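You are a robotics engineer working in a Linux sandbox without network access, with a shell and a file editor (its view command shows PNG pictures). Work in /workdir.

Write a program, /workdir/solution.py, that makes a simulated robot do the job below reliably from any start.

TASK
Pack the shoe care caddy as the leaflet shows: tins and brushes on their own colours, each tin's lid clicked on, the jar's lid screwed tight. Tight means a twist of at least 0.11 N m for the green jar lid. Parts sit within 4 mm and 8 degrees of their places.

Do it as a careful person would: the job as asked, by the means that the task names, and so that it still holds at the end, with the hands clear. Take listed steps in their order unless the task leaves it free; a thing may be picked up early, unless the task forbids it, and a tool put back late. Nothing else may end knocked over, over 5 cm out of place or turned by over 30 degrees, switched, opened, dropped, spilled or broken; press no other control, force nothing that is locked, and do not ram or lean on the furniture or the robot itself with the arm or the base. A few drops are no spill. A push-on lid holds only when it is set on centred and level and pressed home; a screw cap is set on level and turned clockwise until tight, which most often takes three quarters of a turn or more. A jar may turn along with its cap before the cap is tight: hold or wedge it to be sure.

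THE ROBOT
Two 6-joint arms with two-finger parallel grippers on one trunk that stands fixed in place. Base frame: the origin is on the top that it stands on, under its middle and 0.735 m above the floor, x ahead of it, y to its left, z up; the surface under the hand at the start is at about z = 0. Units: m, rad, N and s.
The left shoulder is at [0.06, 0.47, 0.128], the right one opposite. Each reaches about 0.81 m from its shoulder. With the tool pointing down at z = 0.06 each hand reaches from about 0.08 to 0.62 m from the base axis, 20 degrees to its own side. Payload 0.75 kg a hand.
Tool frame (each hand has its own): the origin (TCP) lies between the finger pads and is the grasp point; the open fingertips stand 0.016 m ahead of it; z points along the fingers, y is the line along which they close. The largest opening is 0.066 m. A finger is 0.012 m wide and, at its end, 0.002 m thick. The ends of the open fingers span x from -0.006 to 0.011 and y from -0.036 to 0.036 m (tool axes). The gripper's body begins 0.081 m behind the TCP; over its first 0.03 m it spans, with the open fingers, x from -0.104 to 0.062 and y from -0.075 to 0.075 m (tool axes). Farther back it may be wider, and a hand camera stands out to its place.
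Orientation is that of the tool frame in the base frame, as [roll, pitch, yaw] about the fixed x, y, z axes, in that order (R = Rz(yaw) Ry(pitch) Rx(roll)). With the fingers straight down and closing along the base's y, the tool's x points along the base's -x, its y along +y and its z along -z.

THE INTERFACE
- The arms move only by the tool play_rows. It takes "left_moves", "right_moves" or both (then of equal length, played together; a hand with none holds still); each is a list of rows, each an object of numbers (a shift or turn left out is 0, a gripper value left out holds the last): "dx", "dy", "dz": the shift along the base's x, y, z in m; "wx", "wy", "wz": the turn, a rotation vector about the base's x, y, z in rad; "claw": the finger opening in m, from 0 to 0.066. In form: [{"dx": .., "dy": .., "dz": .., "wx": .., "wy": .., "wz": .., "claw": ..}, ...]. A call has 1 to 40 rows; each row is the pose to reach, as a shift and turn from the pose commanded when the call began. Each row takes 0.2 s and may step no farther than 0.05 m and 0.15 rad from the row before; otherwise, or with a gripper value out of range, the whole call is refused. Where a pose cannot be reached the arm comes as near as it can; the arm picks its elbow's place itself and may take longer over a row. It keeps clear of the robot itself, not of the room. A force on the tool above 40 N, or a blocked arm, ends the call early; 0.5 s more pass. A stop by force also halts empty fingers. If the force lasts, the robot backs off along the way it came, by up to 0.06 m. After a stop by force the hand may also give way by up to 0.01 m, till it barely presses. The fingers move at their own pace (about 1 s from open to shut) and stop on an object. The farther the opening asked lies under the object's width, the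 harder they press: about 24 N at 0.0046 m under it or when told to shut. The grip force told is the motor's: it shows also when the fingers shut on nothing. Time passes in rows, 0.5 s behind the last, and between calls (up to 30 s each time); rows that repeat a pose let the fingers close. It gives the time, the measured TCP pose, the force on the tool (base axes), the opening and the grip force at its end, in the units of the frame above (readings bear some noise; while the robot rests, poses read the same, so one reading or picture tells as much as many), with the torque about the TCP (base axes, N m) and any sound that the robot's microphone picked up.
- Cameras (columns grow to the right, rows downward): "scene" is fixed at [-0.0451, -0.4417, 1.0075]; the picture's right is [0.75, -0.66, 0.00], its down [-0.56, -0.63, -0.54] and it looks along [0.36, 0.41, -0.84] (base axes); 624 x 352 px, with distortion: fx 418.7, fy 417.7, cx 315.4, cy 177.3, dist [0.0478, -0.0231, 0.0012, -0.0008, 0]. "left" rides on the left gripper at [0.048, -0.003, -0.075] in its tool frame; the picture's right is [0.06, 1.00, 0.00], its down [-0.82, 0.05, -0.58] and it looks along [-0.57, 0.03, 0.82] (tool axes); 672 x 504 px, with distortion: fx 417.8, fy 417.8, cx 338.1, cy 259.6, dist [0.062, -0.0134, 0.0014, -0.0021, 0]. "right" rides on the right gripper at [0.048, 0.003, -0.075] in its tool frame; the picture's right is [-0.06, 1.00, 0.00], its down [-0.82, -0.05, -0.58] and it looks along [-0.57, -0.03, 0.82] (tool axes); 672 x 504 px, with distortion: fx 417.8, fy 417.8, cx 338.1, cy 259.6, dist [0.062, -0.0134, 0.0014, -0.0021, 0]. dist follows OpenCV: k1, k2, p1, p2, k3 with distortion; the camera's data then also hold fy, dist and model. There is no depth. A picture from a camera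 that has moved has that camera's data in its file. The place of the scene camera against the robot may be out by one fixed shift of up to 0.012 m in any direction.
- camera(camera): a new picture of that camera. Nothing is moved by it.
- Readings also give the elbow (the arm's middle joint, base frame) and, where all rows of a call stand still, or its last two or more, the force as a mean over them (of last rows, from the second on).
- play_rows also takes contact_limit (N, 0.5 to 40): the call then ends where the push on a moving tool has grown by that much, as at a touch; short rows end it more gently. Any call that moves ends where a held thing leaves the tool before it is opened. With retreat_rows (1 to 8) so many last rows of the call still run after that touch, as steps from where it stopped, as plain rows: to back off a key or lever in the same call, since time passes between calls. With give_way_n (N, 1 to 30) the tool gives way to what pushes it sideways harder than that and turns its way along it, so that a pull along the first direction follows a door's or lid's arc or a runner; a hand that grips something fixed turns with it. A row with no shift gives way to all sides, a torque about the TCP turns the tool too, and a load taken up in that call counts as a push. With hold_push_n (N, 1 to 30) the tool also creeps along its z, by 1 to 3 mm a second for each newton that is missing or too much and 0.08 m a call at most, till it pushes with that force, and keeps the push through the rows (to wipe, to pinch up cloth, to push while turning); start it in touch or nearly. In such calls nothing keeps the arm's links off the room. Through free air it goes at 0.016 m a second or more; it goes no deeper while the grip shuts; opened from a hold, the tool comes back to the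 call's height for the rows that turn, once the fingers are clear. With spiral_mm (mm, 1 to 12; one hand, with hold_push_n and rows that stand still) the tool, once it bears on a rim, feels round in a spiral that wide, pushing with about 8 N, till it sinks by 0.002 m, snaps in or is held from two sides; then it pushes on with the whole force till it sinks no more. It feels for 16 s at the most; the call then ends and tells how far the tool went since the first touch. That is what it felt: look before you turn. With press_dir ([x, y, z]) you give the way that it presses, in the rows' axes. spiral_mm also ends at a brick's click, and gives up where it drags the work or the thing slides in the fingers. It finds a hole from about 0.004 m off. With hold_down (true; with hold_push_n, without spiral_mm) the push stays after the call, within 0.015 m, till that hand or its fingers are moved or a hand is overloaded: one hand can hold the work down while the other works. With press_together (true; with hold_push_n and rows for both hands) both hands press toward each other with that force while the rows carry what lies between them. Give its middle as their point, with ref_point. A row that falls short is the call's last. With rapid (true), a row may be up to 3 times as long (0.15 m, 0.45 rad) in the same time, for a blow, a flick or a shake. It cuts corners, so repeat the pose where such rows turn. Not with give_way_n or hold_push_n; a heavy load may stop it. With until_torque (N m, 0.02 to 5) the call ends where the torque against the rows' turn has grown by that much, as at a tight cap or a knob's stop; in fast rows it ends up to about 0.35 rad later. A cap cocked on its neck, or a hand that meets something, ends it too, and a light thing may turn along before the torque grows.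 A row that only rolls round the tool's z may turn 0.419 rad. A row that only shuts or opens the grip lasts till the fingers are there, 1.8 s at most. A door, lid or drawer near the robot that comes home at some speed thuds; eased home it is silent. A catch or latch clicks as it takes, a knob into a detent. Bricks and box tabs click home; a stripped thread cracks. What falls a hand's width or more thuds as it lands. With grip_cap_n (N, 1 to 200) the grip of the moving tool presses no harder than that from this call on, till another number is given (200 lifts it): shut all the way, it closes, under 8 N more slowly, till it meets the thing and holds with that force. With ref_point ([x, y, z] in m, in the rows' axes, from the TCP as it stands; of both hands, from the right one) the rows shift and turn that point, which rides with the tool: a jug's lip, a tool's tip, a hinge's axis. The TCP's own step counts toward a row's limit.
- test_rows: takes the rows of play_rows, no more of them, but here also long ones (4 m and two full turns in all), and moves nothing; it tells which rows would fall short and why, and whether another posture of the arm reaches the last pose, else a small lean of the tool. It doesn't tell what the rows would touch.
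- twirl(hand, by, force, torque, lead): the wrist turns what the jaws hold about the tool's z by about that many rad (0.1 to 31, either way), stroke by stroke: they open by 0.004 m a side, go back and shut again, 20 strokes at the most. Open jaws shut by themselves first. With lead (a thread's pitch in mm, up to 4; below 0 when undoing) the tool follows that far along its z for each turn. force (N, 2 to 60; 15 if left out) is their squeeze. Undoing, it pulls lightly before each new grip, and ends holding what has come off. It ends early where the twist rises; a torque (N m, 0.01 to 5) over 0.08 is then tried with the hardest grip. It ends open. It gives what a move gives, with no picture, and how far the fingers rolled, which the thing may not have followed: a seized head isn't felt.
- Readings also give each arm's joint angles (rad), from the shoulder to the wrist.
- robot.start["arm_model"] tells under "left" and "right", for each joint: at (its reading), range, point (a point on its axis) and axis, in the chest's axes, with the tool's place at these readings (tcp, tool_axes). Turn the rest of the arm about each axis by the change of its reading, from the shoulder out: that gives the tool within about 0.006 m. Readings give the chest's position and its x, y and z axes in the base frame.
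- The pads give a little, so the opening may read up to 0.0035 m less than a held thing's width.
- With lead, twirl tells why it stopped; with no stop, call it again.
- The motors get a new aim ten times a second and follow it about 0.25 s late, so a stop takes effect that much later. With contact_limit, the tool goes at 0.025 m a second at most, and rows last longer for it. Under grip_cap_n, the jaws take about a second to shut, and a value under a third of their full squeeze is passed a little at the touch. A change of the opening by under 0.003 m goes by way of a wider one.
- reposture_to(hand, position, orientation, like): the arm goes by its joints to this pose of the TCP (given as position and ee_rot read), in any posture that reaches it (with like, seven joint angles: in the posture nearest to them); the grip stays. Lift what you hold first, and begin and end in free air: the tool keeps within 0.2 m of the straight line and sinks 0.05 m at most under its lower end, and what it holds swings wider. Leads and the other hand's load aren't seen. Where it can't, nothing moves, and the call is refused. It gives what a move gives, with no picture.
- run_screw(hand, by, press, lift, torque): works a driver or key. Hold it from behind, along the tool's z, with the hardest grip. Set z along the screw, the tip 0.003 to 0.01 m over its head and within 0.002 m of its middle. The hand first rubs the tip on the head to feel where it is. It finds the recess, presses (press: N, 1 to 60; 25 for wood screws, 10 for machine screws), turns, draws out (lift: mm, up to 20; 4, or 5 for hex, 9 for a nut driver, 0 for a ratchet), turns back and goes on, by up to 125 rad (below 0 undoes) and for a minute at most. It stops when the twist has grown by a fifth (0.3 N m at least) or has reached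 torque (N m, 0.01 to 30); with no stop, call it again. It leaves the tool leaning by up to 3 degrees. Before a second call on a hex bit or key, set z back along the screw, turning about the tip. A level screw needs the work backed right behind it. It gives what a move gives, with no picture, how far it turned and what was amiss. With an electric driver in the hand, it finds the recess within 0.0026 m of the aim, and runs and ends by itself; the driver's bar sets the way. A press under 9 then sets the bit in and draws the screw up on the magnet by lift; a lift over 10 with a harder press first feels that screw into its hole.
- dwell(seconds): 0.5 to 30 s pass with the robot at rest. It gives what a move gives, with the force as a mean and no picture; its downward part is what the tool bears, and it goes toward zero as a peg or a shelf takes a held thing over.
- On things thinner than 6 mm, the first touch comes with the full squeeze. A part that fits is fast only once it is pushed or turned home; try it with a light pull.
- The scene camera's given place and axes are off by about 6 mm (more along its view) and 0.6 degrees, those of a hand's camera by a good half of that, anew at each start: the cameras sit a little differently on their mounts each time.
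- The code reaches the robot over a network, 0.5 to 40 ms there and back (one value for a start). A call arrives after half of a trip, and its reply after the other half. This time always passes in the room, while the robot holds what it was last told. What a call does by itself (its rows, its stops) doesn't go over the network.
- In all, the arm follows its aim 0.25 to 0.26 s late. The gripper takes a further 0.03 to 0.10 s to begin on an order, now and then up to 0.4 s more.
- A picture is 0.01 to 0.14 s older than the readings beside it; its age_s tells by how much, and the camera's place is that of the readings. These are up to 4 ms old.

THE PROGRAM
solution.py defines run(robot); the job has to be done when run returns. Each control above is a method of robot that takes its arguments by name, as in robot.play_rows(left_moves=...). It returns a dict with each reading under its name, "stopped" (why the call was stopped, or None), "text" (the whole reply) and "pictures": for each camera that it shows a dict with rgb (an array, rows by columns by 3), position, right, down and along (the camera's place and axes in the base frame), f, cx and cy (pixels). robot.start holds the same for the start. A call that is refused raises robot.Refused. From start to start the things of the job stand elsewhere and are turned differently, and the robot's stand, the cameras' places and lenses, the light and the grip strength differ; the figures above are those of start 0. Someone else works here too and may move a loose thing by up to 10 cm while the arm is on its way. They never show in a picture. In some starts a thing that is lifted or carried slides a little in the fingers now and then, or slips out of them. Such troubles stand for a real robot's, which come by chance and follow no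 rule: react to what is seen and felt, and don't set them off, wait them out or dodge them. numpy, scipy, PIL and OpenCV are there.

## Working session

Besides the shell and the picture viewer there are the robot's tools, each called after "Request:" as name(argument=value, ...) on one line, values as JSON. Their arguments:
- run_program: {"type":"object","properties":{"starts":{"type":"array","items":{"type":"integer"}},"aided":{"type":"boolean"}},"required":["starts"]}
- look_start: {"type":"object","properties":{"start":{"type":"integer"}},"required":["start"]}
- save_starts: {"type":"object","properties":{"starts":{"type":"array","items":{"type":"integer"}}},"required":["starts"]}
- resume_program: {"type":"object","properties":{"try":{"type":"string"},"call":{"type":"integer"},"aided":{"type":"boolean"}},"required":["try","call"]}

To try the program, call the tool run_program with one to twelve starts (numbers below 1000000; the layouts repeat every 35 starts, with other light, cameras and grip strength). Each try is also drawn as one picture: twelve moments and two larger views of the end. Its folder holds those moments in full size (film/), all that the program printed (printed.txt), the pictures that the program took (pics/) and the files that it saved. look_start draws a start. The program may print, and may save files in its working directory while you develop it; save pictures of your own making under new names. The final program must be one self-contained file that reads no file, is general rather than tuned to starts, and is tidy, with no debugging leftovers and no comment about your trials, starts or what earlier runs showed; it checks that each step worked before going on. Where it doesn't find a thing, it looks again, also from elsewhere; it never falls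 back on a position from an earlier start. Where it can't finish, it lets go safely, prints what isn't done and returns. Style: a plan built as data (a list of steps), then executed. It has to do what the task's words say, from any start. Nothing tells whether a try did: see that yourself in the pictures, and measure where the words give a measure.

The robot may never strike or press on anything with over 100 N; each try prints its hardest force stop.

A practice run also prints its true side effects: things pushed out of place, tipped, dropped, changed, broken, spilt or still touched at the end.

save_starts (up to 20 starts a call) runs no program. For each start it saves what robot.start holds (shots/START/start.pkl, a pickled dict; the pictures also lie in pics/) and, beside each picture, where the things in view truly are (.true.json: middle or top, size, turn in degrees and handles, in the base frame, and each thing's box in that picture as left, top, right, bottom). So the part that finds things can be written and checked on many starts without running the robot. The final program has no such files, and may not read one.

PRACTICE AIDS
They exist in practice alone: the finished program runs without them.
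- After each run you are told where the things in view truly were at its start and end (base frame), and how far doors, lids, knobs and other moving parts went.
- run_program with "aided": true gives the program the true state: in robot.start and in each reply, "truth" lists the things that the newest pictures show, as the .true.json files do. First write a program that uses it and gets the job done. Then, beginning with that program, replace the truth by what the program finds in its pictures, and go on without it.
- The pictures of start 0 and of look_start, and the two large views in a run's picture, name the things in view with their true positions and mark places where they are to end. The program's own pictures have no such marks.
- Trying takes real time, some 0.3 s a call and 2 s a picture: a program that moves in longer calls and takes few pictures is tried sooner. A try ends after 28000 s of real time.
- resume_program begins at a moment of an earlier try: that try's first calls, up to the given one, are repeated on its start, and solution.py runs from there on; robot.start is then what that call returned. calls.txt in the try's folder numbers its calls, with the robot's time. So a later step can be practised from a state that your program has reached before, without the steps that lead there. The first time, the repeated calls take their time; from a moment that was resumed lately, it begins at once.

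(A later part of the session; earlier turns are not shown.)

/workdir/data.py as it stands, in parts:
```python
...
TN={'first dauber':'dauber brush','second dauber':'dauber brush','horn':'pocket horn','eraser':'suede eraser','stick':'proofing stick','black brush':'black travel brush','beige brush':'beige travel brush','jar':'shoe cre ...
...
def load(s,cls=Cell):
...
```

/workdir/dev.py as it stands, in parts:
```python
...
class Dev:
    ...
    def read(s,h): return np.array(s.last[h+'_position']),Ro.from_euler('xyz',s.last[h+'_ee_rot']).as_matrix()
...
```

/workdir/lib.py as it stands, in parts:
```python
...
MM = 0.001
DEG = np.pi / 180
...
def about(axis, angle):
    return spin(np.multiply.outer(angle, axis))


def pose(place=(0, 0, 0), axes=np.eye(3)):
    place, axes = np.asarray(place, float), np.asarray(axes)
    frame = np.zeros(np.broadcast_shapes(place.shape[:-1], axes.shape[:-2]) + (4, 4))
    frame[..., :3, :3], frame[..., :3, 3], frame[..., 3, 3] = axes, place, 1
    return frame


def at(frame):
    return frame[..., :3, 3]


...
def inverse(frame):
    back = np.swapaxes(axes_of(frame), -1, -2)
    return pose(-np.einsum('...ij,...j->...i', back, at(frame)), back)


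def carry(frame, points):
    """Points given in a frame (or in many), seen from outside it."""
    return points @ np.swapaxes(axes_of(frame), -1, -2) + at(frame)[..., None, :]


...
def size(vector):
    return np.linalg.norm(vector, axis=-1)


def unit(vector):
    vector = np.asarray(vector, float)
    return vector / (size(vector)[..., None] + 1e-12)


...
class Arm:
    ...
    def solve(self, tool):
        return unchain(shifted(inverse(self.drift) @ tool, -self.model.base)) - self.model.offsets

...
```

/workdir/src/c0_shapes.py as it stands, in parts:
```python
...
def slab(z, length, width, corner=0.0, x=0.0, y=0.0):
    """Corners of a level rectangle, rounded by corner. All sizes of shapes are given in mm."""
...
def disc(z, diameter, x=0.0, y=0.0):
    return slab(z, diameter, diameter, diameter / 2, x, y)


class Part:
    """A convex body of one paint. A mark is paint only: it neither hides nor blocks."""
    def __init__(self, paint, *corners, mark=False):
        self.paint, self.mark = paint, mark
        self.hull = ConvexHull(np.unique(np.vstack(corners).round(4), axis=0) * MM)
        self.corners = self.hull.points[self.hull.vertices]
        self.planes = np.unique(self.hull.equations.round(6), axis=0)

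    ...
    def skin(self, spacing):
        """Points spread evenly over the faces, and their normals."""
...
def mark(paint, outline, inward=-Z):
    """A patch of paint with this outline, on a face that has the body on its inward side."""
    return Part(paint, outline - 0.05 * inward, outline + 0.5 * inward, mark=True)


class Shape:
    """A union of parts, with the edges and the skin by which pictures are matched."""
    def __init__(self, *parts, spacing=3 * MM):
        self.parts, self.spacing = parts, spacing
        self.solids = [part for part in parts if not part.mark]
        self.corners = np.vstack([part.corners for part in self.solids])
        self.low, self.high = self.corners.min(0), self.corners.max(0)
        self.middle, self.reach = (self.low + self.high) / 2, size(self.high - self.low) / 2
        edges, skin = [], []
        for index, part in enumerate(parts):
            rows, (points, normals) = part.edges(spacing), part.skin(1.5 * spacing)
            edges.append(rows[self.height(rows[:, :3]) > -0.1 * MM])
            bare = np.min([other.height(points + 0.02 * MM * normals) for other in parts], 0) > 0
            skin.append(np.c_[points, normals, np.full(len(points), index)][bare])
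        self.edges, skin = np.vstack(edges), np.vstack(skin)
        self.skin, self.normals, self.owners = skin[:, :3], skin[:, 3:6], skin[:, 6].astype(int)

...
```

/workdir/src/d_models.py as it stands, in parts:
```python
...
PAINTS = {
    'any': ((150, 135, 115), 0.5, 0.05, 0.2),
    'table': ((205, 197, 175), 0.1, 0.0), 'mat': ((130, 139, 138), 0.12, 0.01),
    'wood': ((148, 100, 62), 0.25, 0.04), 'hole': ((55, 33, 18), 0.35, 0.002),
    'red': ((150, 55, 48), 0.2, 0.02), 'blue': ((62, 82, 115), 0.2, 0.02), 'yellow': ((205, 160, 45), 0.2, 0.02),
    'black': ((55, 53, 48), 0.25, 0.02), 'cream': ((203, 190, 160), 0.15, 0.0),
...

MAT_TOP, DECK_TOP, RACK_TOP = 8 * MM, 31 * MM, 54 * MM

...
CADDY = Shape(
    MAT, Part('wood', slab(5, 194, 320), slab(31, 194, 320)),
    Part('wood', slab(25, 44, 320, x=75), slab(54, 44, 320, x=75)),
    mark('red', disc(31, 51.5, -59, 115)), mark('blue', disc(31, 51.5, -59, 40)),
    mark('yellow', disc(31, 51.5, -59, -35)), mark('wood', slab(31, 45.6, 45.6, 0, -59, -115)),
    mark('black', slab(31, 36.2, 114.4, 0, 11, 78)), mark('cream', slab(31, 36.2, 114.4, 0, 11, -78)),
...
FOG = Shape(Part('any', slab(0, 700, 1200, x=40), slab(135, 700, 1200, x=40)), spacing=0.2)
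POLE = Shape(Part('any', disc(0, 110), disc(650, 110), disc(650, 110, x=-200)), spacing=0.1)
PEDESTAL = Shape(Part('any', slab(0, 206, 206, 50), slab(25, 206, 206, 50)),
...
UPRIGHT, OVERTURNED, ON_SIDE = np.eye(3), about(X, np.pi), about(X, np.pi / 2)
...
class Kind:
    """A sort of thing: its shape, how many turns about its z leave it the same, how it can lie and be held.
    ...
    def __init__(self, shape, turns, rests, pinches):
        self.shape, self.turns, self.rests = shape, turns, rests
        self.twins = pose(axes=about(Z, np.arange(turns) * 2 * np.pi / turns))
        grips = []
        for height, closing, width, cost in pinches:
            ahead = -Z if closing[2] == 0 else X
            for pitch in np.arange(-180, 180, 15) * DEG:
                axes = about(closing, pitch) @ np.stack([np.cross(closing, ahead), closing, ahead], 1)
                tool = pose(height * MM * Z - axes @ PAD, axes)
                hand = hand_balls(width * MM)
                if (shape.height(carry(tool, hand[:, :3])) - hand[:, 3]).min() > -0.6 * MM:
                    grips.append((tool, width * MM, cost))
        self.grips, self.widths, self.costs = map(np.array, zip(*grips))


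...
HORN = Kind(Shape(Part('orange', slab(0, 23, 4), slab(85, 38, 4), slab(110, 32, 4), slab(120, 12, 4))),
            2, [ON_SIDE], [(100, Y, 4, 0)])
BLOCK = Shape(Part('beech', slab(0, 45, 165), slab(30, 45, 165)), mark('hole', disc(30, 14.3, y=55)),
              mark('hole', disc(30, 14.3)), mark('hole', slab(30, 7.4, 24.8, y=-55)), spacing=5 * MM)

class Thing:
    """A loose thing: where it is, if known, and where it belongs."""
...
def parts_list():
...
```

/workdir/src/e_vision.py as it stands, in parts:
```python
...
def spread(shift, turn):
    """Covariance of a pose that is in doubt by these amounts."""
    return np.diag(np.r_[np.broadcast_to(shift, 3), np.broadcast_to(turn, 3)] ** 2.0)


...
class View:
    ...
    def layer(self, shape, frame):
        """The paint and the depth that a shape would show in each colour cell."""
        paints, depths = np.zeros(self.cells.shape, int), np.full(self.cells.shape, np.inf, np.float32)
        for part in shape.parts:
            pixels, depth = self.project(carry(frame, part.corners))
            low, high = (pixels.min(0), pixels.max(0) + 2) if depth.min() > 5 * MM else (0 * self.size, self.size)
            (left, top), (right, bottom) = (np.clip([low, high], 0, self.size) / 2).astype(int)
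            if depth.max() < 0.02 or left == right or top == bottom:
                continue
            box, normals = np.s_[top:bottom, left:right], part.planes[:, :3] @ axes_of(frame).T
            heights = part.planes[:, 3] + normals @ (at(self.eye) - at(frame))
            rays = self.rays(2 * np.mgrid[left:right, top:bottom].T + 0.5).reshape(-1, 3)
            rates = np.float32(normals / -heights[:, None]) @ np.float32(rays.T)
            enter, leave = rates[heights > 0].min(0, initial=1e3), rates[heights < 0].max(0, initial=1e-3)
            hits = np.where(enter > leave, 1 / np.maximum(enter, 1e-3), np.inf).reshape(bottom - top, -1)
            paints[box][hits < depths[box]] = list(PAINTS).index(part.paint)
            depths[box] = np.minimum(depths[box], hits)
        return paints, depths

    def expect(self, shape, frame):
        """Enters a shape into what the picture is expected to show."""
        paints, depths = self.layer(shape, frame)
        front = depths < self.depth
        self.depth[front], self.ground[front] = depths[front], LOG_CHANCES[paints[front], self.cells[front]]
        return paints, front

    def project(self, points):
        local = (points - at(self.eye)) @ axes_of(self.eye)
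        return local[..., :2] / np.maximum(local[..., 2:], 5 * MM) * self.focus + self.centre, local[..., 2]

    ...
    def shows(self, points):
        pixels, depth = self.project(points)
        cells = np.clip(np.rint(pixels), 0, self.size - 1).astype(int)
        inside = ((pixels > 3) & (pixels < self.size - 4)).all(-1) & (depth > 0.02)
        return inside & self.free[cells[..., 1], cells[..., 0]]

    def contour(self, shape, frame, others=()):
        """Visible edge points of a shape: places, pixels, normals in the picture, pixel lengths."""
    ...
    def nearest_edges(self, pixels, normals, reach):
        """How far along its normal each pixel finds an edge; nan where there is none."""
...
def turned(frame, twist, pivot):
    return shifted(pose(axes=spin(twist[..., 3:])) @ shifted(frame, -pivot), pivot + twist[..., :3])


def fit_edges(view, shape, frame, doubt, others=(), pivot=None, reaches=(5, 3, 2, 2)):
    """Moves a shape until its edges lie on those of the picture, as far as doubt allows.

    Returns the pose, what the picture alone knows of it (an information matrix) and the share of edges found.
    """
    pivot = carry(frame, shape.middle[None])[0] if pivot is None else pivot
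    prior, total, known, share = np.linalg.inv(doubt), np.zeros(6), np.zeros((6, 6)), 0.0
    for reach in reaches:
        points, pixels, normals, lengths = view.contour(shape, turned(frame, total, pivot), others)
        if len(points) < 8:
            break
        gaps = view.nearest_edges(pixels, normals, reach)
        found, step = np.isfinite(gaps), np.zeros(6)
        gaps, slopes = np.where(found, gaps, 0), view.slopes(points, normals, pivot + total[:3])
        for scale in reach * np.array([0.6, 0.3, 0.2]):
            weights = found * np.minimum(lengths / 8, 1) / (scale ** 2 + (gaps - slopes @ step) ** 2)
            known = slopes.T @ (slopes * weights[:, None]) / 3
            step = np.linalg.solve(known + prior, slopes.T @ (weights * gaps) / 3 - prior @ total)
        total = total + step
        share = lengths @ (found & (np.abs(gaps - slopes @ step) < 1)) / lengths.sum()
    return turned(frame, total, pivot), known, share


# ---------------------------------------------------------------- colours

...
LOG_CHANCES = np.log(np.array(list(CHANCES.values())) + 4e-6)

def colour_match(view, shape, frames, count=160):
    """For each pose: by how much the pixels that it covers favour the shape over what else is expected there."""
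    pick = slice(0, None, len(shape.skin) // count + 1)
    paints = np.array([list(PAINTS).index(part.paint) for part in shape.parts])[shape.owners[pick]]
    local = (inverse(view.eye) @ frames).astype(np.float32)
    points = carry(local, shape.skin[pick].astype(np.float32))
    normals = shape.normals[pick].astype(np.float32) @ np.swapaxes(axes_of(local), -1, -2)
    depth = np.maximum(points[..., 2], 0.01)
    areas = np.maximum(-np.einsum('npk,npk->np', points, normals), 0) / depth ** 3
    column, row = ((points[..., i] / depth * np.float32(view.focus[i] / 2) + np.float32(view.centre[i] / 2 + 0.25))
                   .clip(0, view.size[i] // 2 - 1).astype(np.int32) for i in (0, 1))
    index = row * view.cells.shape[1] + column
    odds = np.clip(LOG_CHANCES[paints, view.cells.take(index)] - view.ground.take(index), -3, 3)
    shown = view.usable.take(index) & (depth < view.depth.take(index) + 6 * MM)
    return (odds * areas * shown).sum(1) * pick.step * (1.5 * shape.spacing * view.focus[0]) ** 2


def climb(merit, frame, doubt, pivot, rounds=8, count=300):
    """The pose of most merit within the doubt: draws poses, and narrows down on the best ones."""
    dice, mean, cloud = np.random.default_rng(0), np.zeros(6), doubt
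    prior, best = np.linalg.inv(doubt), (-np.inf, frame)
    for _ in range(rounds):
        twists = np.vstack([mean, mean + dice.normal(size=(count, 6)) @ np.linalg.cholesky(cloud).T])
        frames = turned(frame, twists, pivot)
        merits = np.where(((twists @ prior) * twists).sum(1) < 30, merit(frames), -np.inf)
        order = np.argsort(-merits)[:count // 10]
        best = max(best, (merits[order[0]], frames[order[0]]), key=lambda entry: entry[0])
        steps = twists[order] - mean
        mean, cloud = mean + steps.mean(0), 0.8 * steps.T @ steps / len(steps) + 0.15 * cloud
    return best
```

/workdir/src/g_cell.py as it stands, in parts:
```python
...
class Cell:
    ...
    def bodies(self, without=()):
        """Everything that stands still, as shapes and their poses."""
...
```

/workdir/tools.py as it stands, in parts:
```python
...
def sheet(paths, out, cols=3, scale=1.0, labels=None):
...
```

View /workdir/v/a.png

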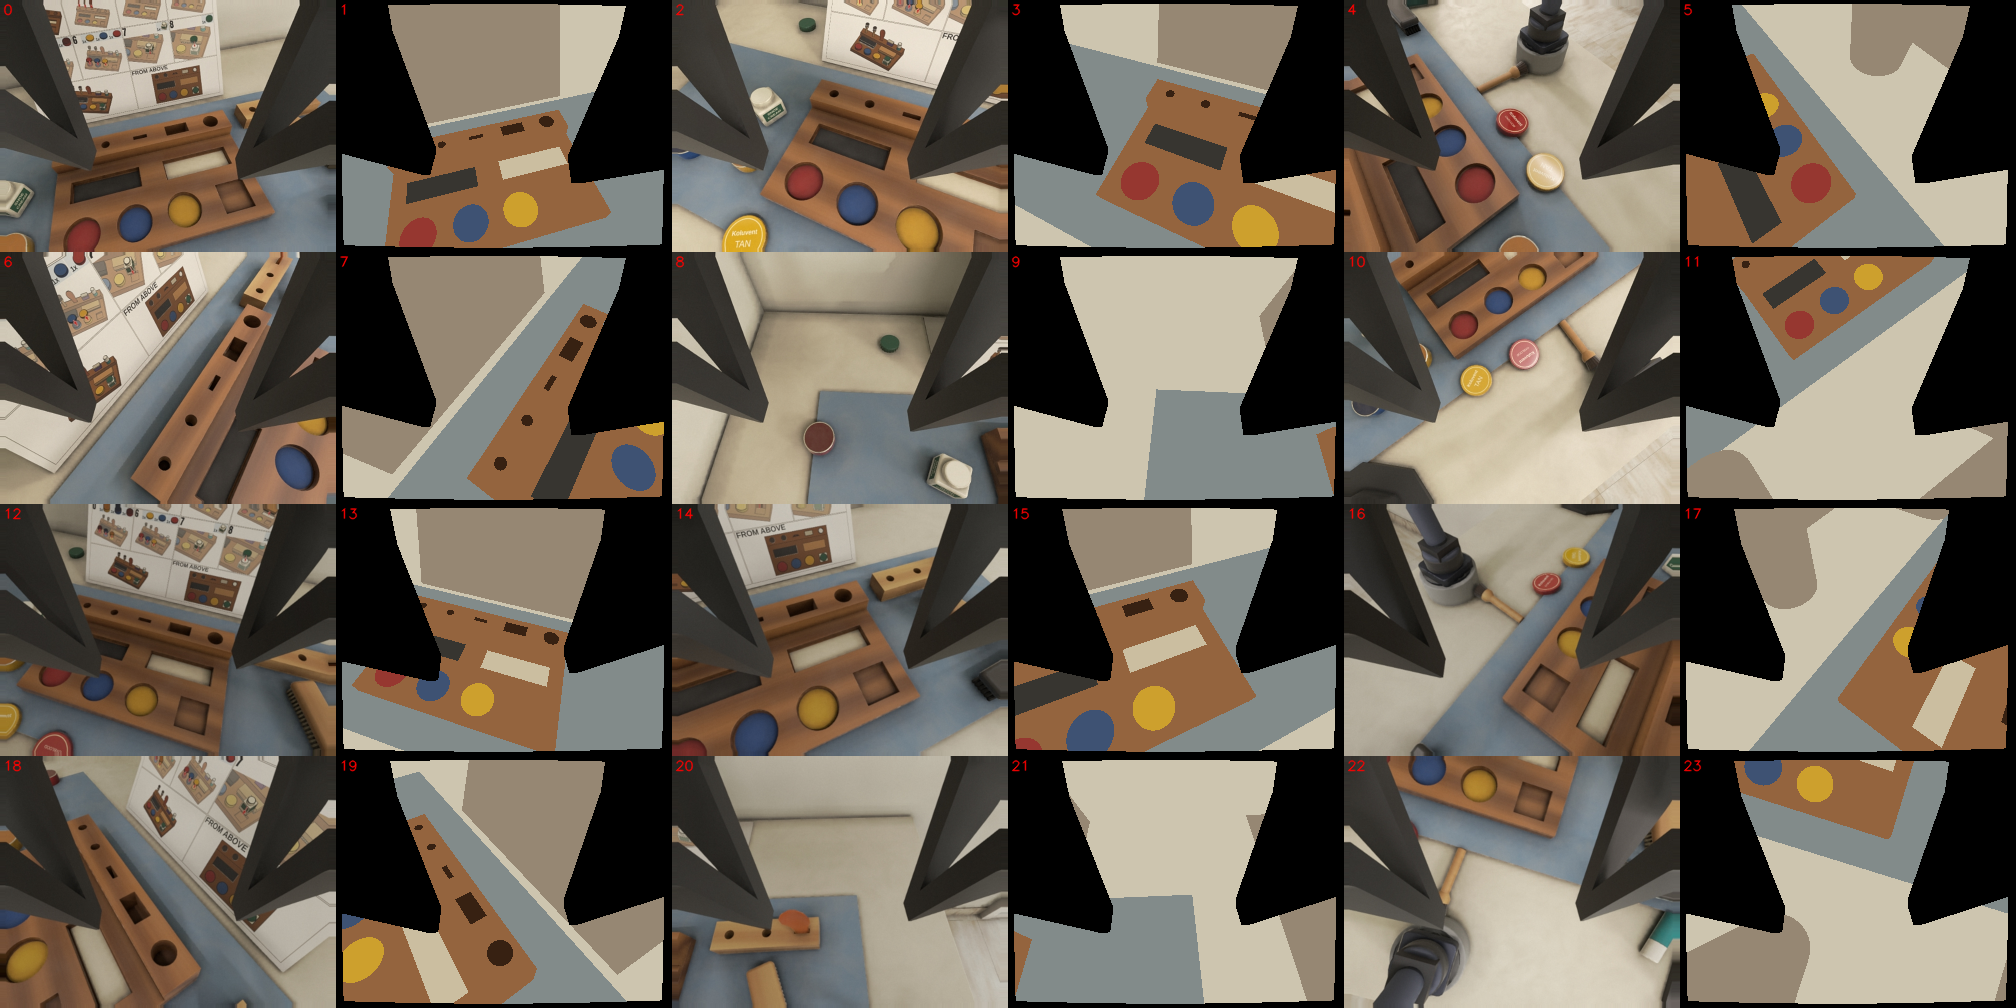

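```bash
cd /workdir && cat > /tmp/ed.py <<'E'
s=open('src/e_vision.py').read()
a=s.index('def fit_edges'); b=s.index('# ---------------------------------------------------------------- colours')
s=s[:a]+'''def fit_edges(views, shape, frame, doubt, others=(), pivot=None, reaches=(5, 3, 2, 2)):
    """Moves a shape until its edges lie on those of the pictures, as far as doubt allows.

    Returns the pose, what the pictures alone know of it (an information matrix) and the share of edges found.
    """
    pivot = carry(frame, shape.middle[None])[0] if pivot is None else pivot
    prior, total, known, share = np.linalg.inv(doubt), np.zeros(6), np.zeros((6, 6)), 0.0
    for reach in reaches:
        rows = []
        for view in views:
            points, pixels, normals, lengths = view.contour(shape, turned(frame, total, pivot), others)
            if len(points) > 7:
                rows.append(np.c_[view.nearest_edges(pixels, normals, reach), lengths,
                                  view.slopes(points, normals, pivot + total[:3])])
        if not rows:
            break
        rows, step = np.vstack(rows), np.zeros(6)
        found, gaps, lengths, slopes = np.isfinite(rows[:, 0]), np.nan_to_num(rows[:, 0]), rows[:, 1], rows[:, 2:]
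        for scale in reach * np.array([0.6, 0.3, 0.2]):
            weights = found * np.minimum(lengths / 8, 1) / (scale ** 2 + (gaps - slopes @ step) ** 2)
            known = slopes.T @ (slopes * weights[:, None]) / 3
            step = np.linalg.solve(known + prior, slopes.T @ (weights * gaps) / 3 - prior @ total)
        total = total + step
        share = lengths @ (found & (np.abs(gaps - slopes @ step) < 1)) / lengths.sum()
    return turned(frame, total, pivot), known, share


'''+s[b:]
a=s.index('def colour_match'); b=s.index('def climb')
s=s[:a]+'''def colour_match(view, shape, frames, count=160):
    """For each pose: by how much the pixels that it covers favour the shape over what else is expected there."""
    pick = slice(0, None, len(shape.skin) // count + 1)
    local = (inverse(view.eye) @ frames).astype(np.float32)
    x, y, z = np.tensordot(local[:, :3], np.float32(np.c_[shape.skin[pick], np.ones(len(shape.skin))[pick]].T), 1) \\
        .swapaxes(0, 1)
    depth = np.maximum(z, 0.01)
    facing = at(inverse(local)) @ shape.normals[pick].T - (shape.skin * shape.normals)[pick].sum(1)
    column, row = ((side / depth * np.float32(view.focus[i] / 2) + np.float32(view.centre[i] / 2 + 0.25))
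                   .clip(0, view.size[i] // 2 - 1).astype(np.int32) for i, side in enumerate((x, y)))
    index = row * view.cells.shape[1] + column
    odds = np.clip(LOG_CHANCES[shape.paints[pick], view.cells.take(index)] - view.ground.take(index), -3, 3)
    shown = view.usable.take(index) & (depth < view.depth.take(index) + 6 * MM) & (facing > 0)
    return (odds * shown * facing / depth ** 3).sum(1) * pick.step * (0.75 * shape.spacing * view.focus[0]) ** 2


def colour_odds(view, shape, frame):
    """Like colour_match for one pose, but exact; gives the odds of each cell that the shape would cover."""
    paints, depths = view.layer(shape, frame)
    front = (depths < view.depth) & view.usable
    return np.clip(LOG_CHANCES[paints[front], view.cells[front]] - view.ground[front], -3, 3)


'''+s[b:]
s=s.replace("list(PAINTS).index(part.paint)","part.paint")
open('src/e_vision.py','w').write(s)

s=open('src/d_models.py').read()
a=s.index('GLINT ='); b=s.index('MAT_TOP,')
open('src/c00_paints.py','w').write('# ---------------------------------------------------------------- paints\n\n'+s[a:b].rstrip()+'\n')
s=s[:a]+s[b:]
s=s.replace("""POLE = Shape(Part('any', disc(0, 110), disc(650, 110), disc(650, 110, x=-200)), spacing=0.1)""","""POLE = Shape(Part('any', disc(0, 110), disc(650, 110), disc(650, 110, x=-200)), spacing=0.1)""")
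s=s.replace("""BLOCK = Shape(Part('beech', slab(0, 45, 165), slab(30, 45, 165)), mark('hole', disc(30, 14.3, y=55)),
              mark('hole', disc(30, 14.3)), mark('hole', slab(30, 7.4, 24.8, y=-55)), spacing=5 * MM)""","""BLOCK = Kind(Shape(Part('beech', slab(0, 45, 165), slab(30, 45, 165)), mark('hole', disc(30, 14.3, y=55)),
                   mark('hole', disc(30, 14.3)), mark('hole', slab(30, 7.4, 24.8, y=-55)), spacing=5 * MM),
             1, [UPRIGHT], [(25, X, 45, 0)])""")
s=s.replace("2, [ON_SIDE], [(100, Y, 4, 0)])","2, [UPRIGHT, ON_SIDE], [(100, Y, 4, 0)])")
open('src/d_models.py','w').write(s)
s=open('src/c0_shapes.py').read()
s=s.replace("self.paint, self.mark = paint, mark","self.paint, self.mark = list(PAINTS).index(paint), mark")
s=s.replace("np.full(len(points), index)]","np.full(len(points), part.paint)]").replace("for index, part in enumerate(parts):","for part in parts:").replace("self.owners","self.paints")
open('src/c0_shapes.py','w').write(s)
s=open('src/g_cell.py').read()
s=s.replace("fit_edges(view,","fit_edges([view],")
open('src/g_cell.py','w').write(s)
E
python3 /tmp/ed.py; cat build.sh; cat > src/f_find.py <<'E'
# ---------------------------------------------------------------- finding things

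def floor_at(points):
    """Height of the table, the mat or the caddy under points."""
    floor = np.zeros(points.shape[:-1])
    for part in CADDY.solids:
        low, high = part.corners.min(0), part.corners.max(0)
        floor = np.maximum(floor, high[2] * ((points > low) & (points < high))[..., :2].all(-1))
    return floor


def guesses(views, kind, count=2500):
    """Poses in which a thing would rest on the floor and put one of its paints on a pixel that asks for it."""
    dice, shape = np.random.default_rng(len(views)), kind.shape
    paints = np.unique(shape.paints)
    wants = np.array([[(cv2.blur(np.clip(LOG_CHANCES[paint, view.cells] - view.ground, -3, 3), (3, 3)) - 1).clip(0)
                       * view.usable * (view.depth < 0.6) for paint in paints] for view in views])
    if not wants.any():
        return np.zeros((0, 4, 4)), np.zeros(0, int)
    sums = np.cumsum(wants, dtype=float)
    seen, paint, row, column = np.unravel_index(np.searchsorted(sums, dice.random(count) * sums[-1]), wants.shape)
    rests = dice.integers(len(kind.rests), size=count)
    axes = about(Z, dice.random(count) * 2 * np.pi) @ kind.rests[rests]
    spots, rays = np.zeros((2, count, 3))
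    for index, one in enumerate(paints):
        spots[paint == index] = dice.choice(shape.skin[shape.paints == one], (paint == index).sum())
    for index, view in enumerate(views):
        rays[seen == index] = view.rays(2.0 * np.c_[column, row][seen == index])
    spots, eyes = np.einsum('nij,nj->ni', axes, spots), np.array([at(view.eye) for view in views])[seen]
    heights, floor = spots[:, 2] - (axes[:, 2] @ shape.corners.T).min(1), MAT_TOP
    for _ in range(2):
        places = eyes + rays * ((floor + heights - eyes[:, 2]) / np.minimum(rays[:, 2], -0.05))[:, None] - spots
        floor = floor_at(places + axes @ shape.middle)
    return pose(places, axes), rests


def facing(views, shape, frame, most=6):
    """The views that show a thing best."""
    points = carry(frame, shape.skin[::len(shape.skin) // 20])
    worth = np.array([view.shows(points).mean() / size(at(view.eye) - at(frame)) for view in views])
    return [views[index] for index in np.argsort(-worth)[:most] if worth[index] > 0.5]


class Sighting:
    """A pose fitted to pictures, first by colours and then by edges, and how well they bear it out."""

    def __init__(self, views, shape, frame, doubt, others, rounds=8):
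        pivot = carry(frame, shape.middle[None])[0]
        if rounds:
            frame = climb(lambda frames: sum(colour_match(view, shape, frames, 120) for view in views),
                          frame, doubt, pivot, rounds, 150)[1]
        self.frame, self.known, self.share = fit_edges(views, shape, frame, spread(3 * MM, 0.1), others, None,
                                                       (7, 5, 3, 2, 2))
        odds = np.concatenate([colour_odds(view, shape, self.frame) for view in views])
        self.cells, self.odds = len(odds), odds.sum() / (len(odds) + 30)
        self.merit = self.share + 0.25 * self.odds


def sightings(views, kind, others, places=3):
    """The likeliest few places and ways for a thing to lie."""
    shape, found = kind.shape, []
    frames, rests = guesses(views, kind)
    merits = sum(colour_match(view, shape, frames, 40) for view in views)
    middles = carry(frames, shape.middle[None])[:, 0]
    for _ in range(places):
        if not len(merits) or merits.max() <= 0:
            break
        near = size(middles - middles[merits.argmax()]) < shape.reach + 0.01
        for rest in np.unique(rests[near & (merits > 0)]):
            frame = frames[np.where(near & (rests == rest), merits, 0).argmax()]
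            best = facing(views, shape, frame)
            if best:
                found.append(Sighting(best, shape, frame, spread([0.012, 0.012, 0.004], [0.1, 0.1, 0.4]), others))
                found[-1].rest = rest
        merits[near] = 0
    return found
E
sed -i 's/self.shape, self.turns, self.rests = shape, turns, rests/self.shape, self.turns, self.rests = shape, turns, np.array(rests)/' src/d_models.py; ./build.sh
cat > f1.py <<'E'
from data import *
import time
def kinds(C):
    C.things=parts_list()+[Thing('block',BLOCK,(0,0,0),0)]
    return [t for t in C.things if t.name!='second dauber']
if __name__=='__main__':
  out={}
  for s in map(int,sys.argv[1:]):
    C=load(s); t0=time.time(); B=C.bodies()
    for V in C.views:
        for S,F in B: V.expect(S,F)
    for th in kinds(C):
        T=[t for t in C.truth if t['name']==TN[th.name]]; L=sorted(sightings(C.views,th.kind,[(CADDY,np.eye(4))]),key=lambda g:-g.merit); txt=''
        for g in L: g.err=min(size(carry(g.frame,th.shape.middle[None])[0]-t['c']) for t in T)*1e3
        for g in L[:4]: txt+=' | r%d e%3.0f sh%.2f od%4.1f'%(g.rest,g.err,g.share,g.odds)
        print(s,th.name.ljust(13),'T',[t['tilt'] for t in T],txt)
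    print('time',time.time()-t0)
E
export OMP_NUM_THREADS=1 OPENBLAS_NUM_THREADS=1; python3 f1.py 0 29
```

```text
#!/bin/bash
# usage: build.sh [extra files]  -> lib.py (sources only) and solution.py (sources + extras)
cd /workdir
: > lib.py
for f in src/*.py; do cat $f >> lib.py; printf '\n\n' >> lib.py; done
if [ $# -gt 0 ]; then cat lib.py "$@" > solution.py; fi
0 first dauber  T [0, 0]  | r0 e  1 sh0.81 od 2.6 | r0 e  1 sh0.77 od 2.6 | r1 e297 sh0.28 od 2.4 | r0 e281 sh0.13 od 1.9
0 horn          T [2]  | r0 e  3 sh0.37 od 2.2 | r1 e185 sh0.33 od 0.6 | r1 e 67 sh0.39 od 0.3 | r1 e 77 sh0.35 od 0.4
0 eraser        T [90]  | r1 e529 sh0.16 od 2.5 | r2 e523 sh0.12 od 2.6 | r2 e272 sh0.24 od 1.8 | r0 e526 sh0.09 od 2.1
0 stick         T [0]  | r0 e  0 sh0.91 od 1.9 | r1 e543 sh0.17 od 2.5 | r0 e554 sh0.09 od 2.7 | r0 e 67 sh0.22 od 1.6
0 black brush   T [0]  | r0 e  3 sh0.74 od 2.7 | r2 e  0 sh0.60 od 2.7 | r1 e  2 sh0.59 od 2.5 | r2 e693 sh0.20 od 2.4
0 beige brush   T [81]  | r1 e  2 sh0.59 od 2.6 | r0 e112 sh0.34 od 2.7 | r2 e264 sh0.53 od 1.9 | r1 e263 sh0.52 od 1.9
0 jar           T [0]  | r0 e  0 sh0.75 od 2.6 | r1 e 10 sh0.46 od 2.6 | r2 e362 sh0.21 od 2.9 | r0 e355 sh0.24 od 2.1
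0 jar lid       T [0]  | r1 e  1 sh0.80 od 2.6 | r0 e  1 sh0.78 od 2.6 | r1 e263 sh0.47 od 1.3 | r0 e267 sh0.40 od 1.3
0 red tin       T [12]  | r0 e  2 sh0.80 od 2.3 | r1 e  2 sh0.75 od 1.8 | r1 e236 sh0.53 od 2.0 | r2 e238 sh0.45 od 2.2
0 red lid       T [0]  | r1 e  1 sh0.84 od 2.4 | r0 e  2 sh0.80 od 2.3 | r1 e235 sh0.52 od 1.8 | r0 e239 sh0.35 od 1.4
0 blue tin      T [0]  | r1 e209 sh0.81 od 2.1 | r0 e  1 sh0.75 od 2.2 | r2 e202 sh0.46 od 1.6 | r0 e210 sh0.56 od 0.9
0 blue lid      T [0]  | r1 e  1 sh0.87 od 2.1 | r0 e  1 sh0.88 od 2.0 | r0 e211 sh0.50 od 0.0
0 yellow tin    T [0]  | r0 e  1 sh0.91 od 2.9 | r1 e  2 sh0.91 od 2.2 | r0 e670 sh0.27 od 2.8 | r2 e627 sh0.23 od 2.6
0 yellow lid    T [15]  | r1 e611 sh0.21 od 2.7 | r1 e594 sh0.22 od 2.6 | r0 e654 sh0.23 od 2.4 | r0 e655 sh0.24 od 2.4
0 block         T [0]  | r0 e  0 sh0.71 od 2.8 | r0 e116 sh0.36 od 1.0 | r0 e116 sh0.25 od 0.3
time 8.316935539245605
29 first dauber  T [86, 0]  | r1 e  1 sh0.88 od 2.9 | r1 e264 sh0.28 od 2.3 | r1 e191 sh0.14 od 2.1 | r0 e192 sh0.14 od 1.0
29 horn          T [2]  | r0 e  1 sh0.46 od 2.3 | r1 e211 sh0.44 od 0.5 | r1 e 61 sh0.34 od 0.7 | r1 e 58 sh0.28 od 0.5
29 eraser        T [0]  | r1 e660 sh0.17 od 2.6 | r1 e531 sh0.17 od 2.3 | r2 e666 sh0.09 od 2.5 | r0 e655 sh0.33 od 1.5
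29 stick         T [90]  | r0 e568 sh0.16 od 2.8 | r1 e671 sh0.17 od 2.7 | r0 e457 sh0.12 od 2.9 | r1 e567 sh0.13 od 2.9
29 black brush   T [0]  | r0 e  1 sh0.69 od 2.6 | r1 e  4 sh0.59 od 2.4 | r2 e  7 sh0.43 od 2.5 | r2 e684 sh0.22 od 2.4
29 beige brush   T [0]  | r0 e  1 sh0.72 od 2.9 | r2 e  2 sh0.46 od 2.5 | r0 e109 sh0.37 od 2.8 | r1 e  1 sh0.45 od 2.0
29 jar           T [0]  | r0 e  1 sh0.65 od 2.4 | r1 e 11 sh0.55 od 2.4 | r2 e456 sh0.19 od 2.8 | r0 e183 sh0.28 od 2.4
29 jar lid       T [0]  | r0 e  1 sh0.53 od 2.1 | r1 e  1 sh0.52 od 2.2 | r0 e265 sh0.42 od 0.6 | r1 e271 sh0.38 od 0.6
29 red tin       T [0]  | r0 e  2 sh0.76 od 2.3 | r1 e  2 sh0.80 od 1.8 | r1 e440 sh0.52 od 2.2 | r2 e  2 sh0.39 od 2.3
29 red lid       T [13]  | r0 e  0 sh0.85 od 2.3 | r1 e440 sh0.67 od 1.9 | r1 e  5 sh0.55 od 2.2 | r0 e439 sh0.53 od 1.6
29 blue tin      T [0]  | r1 e133 sh0.75 od 2.5 | r0 e  2 sh0.79 od 2.2 | r0 e137 sh0.77 od 1.6 | r2 e127 sh0.49 od 1.9
29 blue lid      T [12]  | r0 e  2 sh0.88 od 2.4 | r1 e  5 sh0.62 od 2.4
29 yellow tin    T [0]  | r1 e467 sh0.30 od 2.7 | r0 e570 sh0.20 od 2.7 | r2 e468 sh0.19 od 2.6 | r2 e571 sh0.22 od 2.4
29 yellow lid    T [0]  | r1 e  1 sh0.84 od 2.6 | r0 e  0 sh0.85 od 2.3 | r1 e457 sh0.20 od 2.6 | r1 e476 sh0.23 od 2.3
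29 block         T [0]  | r0 e  1 sh0.76 od 2.8 | r0 e 38 sh0.39 od 1.5 | r0 e130 sh0.25 od 1.4
time 8.423746109008789
```

```bash
cd /workdir && cat > f2.py <<'E'
from data import *
from f1 import kinds
out={}
for s in map(int,sys.argv[2:]):
    C=load(s); B=C.bodies(); out[s]=[]
    for V in C.views:
        for S,F in B: V.expect(S,F)
    for th in kinds(C):
        for t in [t for t in C.truth if t['name']==TN[th.name]]:
            S=th.shape; R=th.kind.rests[:1] if t['tilt']<45 else [r for r in th.kind.rests if abs(r[2,2])<.5]; L=[]
            for r in R:
                A=about(Z,np.arange(48)*np.pi/24)@r; F=pose(t['c']-A@S.middle,A); vs=facing(C.views,S,F[0])
                m=sum(colour_match(V,S,F) for V in vs); tl=.02+(t['tilt'] if t['tilt']<45 else abs(t['tilt']-90))*DEG*.7
                for i in ([m.argmax()] if t['tilt']<45 else [m.argmax(),(m.argmax()+24)%48]): L.append(Sighting(vs,S,F[i],spread(.001,[tl,tl,.1]),[(CADDY,np.eye(4))]))
            g=max(L,key=lambda g:g.merit); tilt=np.arccos(g.frame[2,2])/DEG; e=(carry(g.frame,S.middle[None])[0]-t['c'])*1e3
            if size(e)>2.5 or abs(tilt-t['tilt'])>3 or g.share<.6: print(s,th.name,'err',e,'tilt %.0f/%d sh %.2f od %.1f n %d'%(tilt,t['tilt'],g.share,g.odds,len(vs)))
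            out[s].append((th.name,g.frame))
pickle.dump(out,open(sys.argv[1],'wb'))
E
export OMP_NUM_THREADS=1 OPENBLAS_NUM_THREADS=1; python3 f2.py /tmp/ta.pkl 0 1 2 3 5 6 > /tmp/a.txt & python3 f2.py /tmp/tb.pkl 8 9 12 21 27 29 > /tmp/b.txt; wait; cat /tmp/a.txt /tmp/b.txt; python3 -c "
import pickle; pickle.dump({**pickle.load(open('/tmp/ta.pkl','rb')),**pickle.load(open('/tmp/tb.pkl','rb'))},open('poses.pkl','wb'))"
cat > f3.py <<'E'
from data import *
from f1 import kinds
from tools import sheet
P=pickle.load(open('poses.pkl','rb')); names=sys.argv[1].split(','); ims=[]; lab=[]
for s in map(int,sys.argv[3:]):
    C=load(s); K={t.name:t for t in kinds(C)}
    for n,F in P[s]:
        if n not in names: continue
        S=K[n].shape
        for V in facing(C.views,S,F,int(sys.argv[2])):
            c,d=V.project(carry(F,S.middle[None])); r=S.reach*418/d[0]*1.1; k=120/r; up=unit(V.project(carry(F,S.middle[None])+.001*Z)[0][0]-c[0]); Rm=k*np.array([[-up[1],up[0]],[-up[0],-up[1]]])
            M=np.c_[Rm,120-Rm@c[0]]; im=cv2.warpAffine(V.rgb[...,::-1].copy(),M,(240,240),flags=cv2.INTER_CUBIC)
            for u in V.contour(S,F)[1]@Rm.T+M[:,2]: cv2.circle(im,tuple(np.rint(u*8).astype(int).tolist()),5,(0,255,0),-1,cv2.LINE_AA,3)
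            ims.append(im); lab.append(f'{s} {n}')
sheet(ims,'v/a.png',cols=8,labels=lab)
E
python3 f3.py horn 6 0 3 12 27
```

```text
0 horn err [-0.5  0.   4. ] tilt 3/2 sh 0.39 od 2.2 n 6
0 black brush err [ 0.2 -1.1 -2.6] tilt 1/0 sh 0.72 od 2.7 n 6
0 beige brush err [4.9 0.7 0.1] tilt 56/81 sh 0.53 od 2.2 n 6
0 yellow lid err [ 0.1  0.4 -1.1] tilt 10/15 sh 0.74 od 2.6 n 5
1 horn err [-0.8  1.   4.4] tilt 1/2 sh 0.36 od 2.2 n 6
1 eraser err [ 0.8  2.4 -1.2] tilt 78/95 sh 0.28 od 1.4 n 6
1 black brush err [ 0.1 -0.8 -2.6] tilt 1/0 sh 0.72 od 2.8 n 6
1 beige brush err [-2.5  1.   0.4] tilt 3/10 sh 0.67 od 2.8 n 4
1 jar err [ 0.7 -0.5  2.9] tilt 13/12 sh 0.65 od -0.5 n 6
2 horn err [-0.2  0.5  2.6] tilt 3/2 sh 0.46 od 2.3 n 6
2 black brush err [ 1.  -0.9 -1.8] tilt 14/8 sh 0.50 od 0.6 n 5
3 horn err [-1.4 -0.7 -2.5] tilt 3/2 sh 0.32 od 1.6 n 6
3 black brush err [ 0.   1.4 -0.9] tilt 8/8 sh 0.48 od 1.7 n 6
3 beige brush err [-0.3  1.9  0.4] tilt 8/0 sh 0.66 od 2.8 n 6
5 horn err [-1.6  1.2  3.3] tilt 1/2 sh 0.35 od 2.1 n 6
5 red tin err [ 0.6  0.2 -0.5] tilt 3/0 sh 0.71 od 2.0 n 6
6 horn err [0.2 0.3 2.5] tilt 4/2 sh 0.45 od 2.2 n 6
6 black brush err [ 0.4  0.6 -0.7] tilt 7/0 sh 0.54 od 2.4 n 6
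6 yellow lid err [ 0.1 -0.3 -0.8] tilt 10/14 sh 0.70 od 2.7 n 5
8 horn err [-0.9 -0.3  0.7] tilt 1/2 sh 0.37 od 2.0 n 6
8 black brush err [ 0.2 -0.7 -2.8] tilt 2/0 sh 0.67 od 2.8 n 6
8 blue tin err [-1.4 -2.6  0.1] tilt 1/0 sh 0.63 od 1.4 n 6
9 horn err [-1.4  0.2  1.8] tilt 1/2 sh 0.38 od 2.2 n 6
9 black brush err [ 0.3  1.1 -1.7] tilt 9/0 sh 0.64 od 2.6 n 6
12 horn err [-3.3  0.5  0.6] tilt 2/2 sh 0.33 od 2.0 n 6
12 black brush err [ 0.8 -1.4 -2.1] tilt 8/6 sh 0.56 od 1.8 n 5
12 jar err [ 0.2  0.4 -0.5] tilt 1/0 sh 0.59 od 1.6 n 6
12 jar lid err [-2.5 -0.6 -0.1] tilt 1/0 sh 0.69 od 2.5 n 6
12 red tin err [-1.4  0.4 -1.1] tilt 3/0 sh 0.64 od 2.1 n 5
21 horn err [-1.6  0.4  2.3] tilt 1/2 sh 0.36 od 2.1 n 6
21 black brush err [ 1.1  0.2 -0.4] tilt 4/0 sh 0.61 od 2.7 n 5
21 yellow lid err [ 0.5  0.2 -0.2] tilt 3/13 sh 0.67 od 2.2 n 6
27 horn err [-1.   0.1  0.7] tilt 1/2 sh 0.37 od 2.2 n 6
27 stick err [-0.4  0.3 -2.3] tilt 92/90 sh 0.55 od 1.4 n 4
27 beige brush err [ 0.4 -0.2 -1.9] tilt 3/0 sh 0.77 od 3.0 n 6
27 jar err [ 0.1 -0.1  2.5] tilt 1/0 sh 0.71 od 1.4 n 6
29 horn err [-2.6 -0.  -0.1] tilt 1/2 sh 0.32 od 2.1 n 6
29 beige brush err [0.2 0.6 0.5] tilt 3/0 sh 0.72 od 2.9 n 6
29 jar lid err [-0.2  0.1 -0.4] tilt 3/0 sh 0.54 od 2.1 n 5
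```

View /workdir/v/a.png

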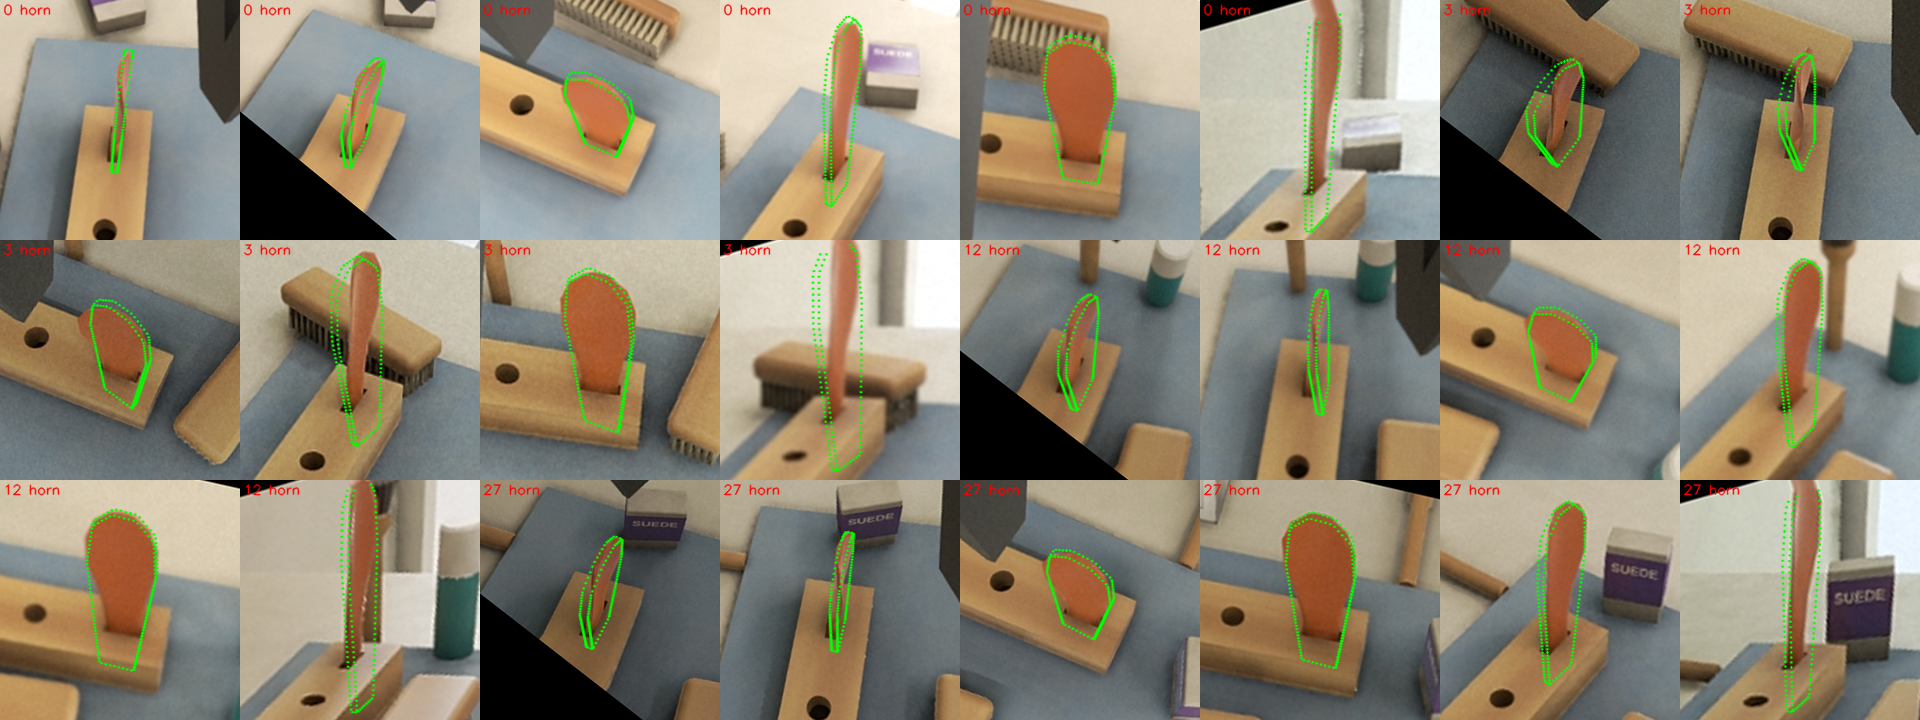

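```bash
cd /workdir && python3 f3.py "black brush,beige brush,jar,eraser" 2 0 1 9 12
```

```text
(no output)
```

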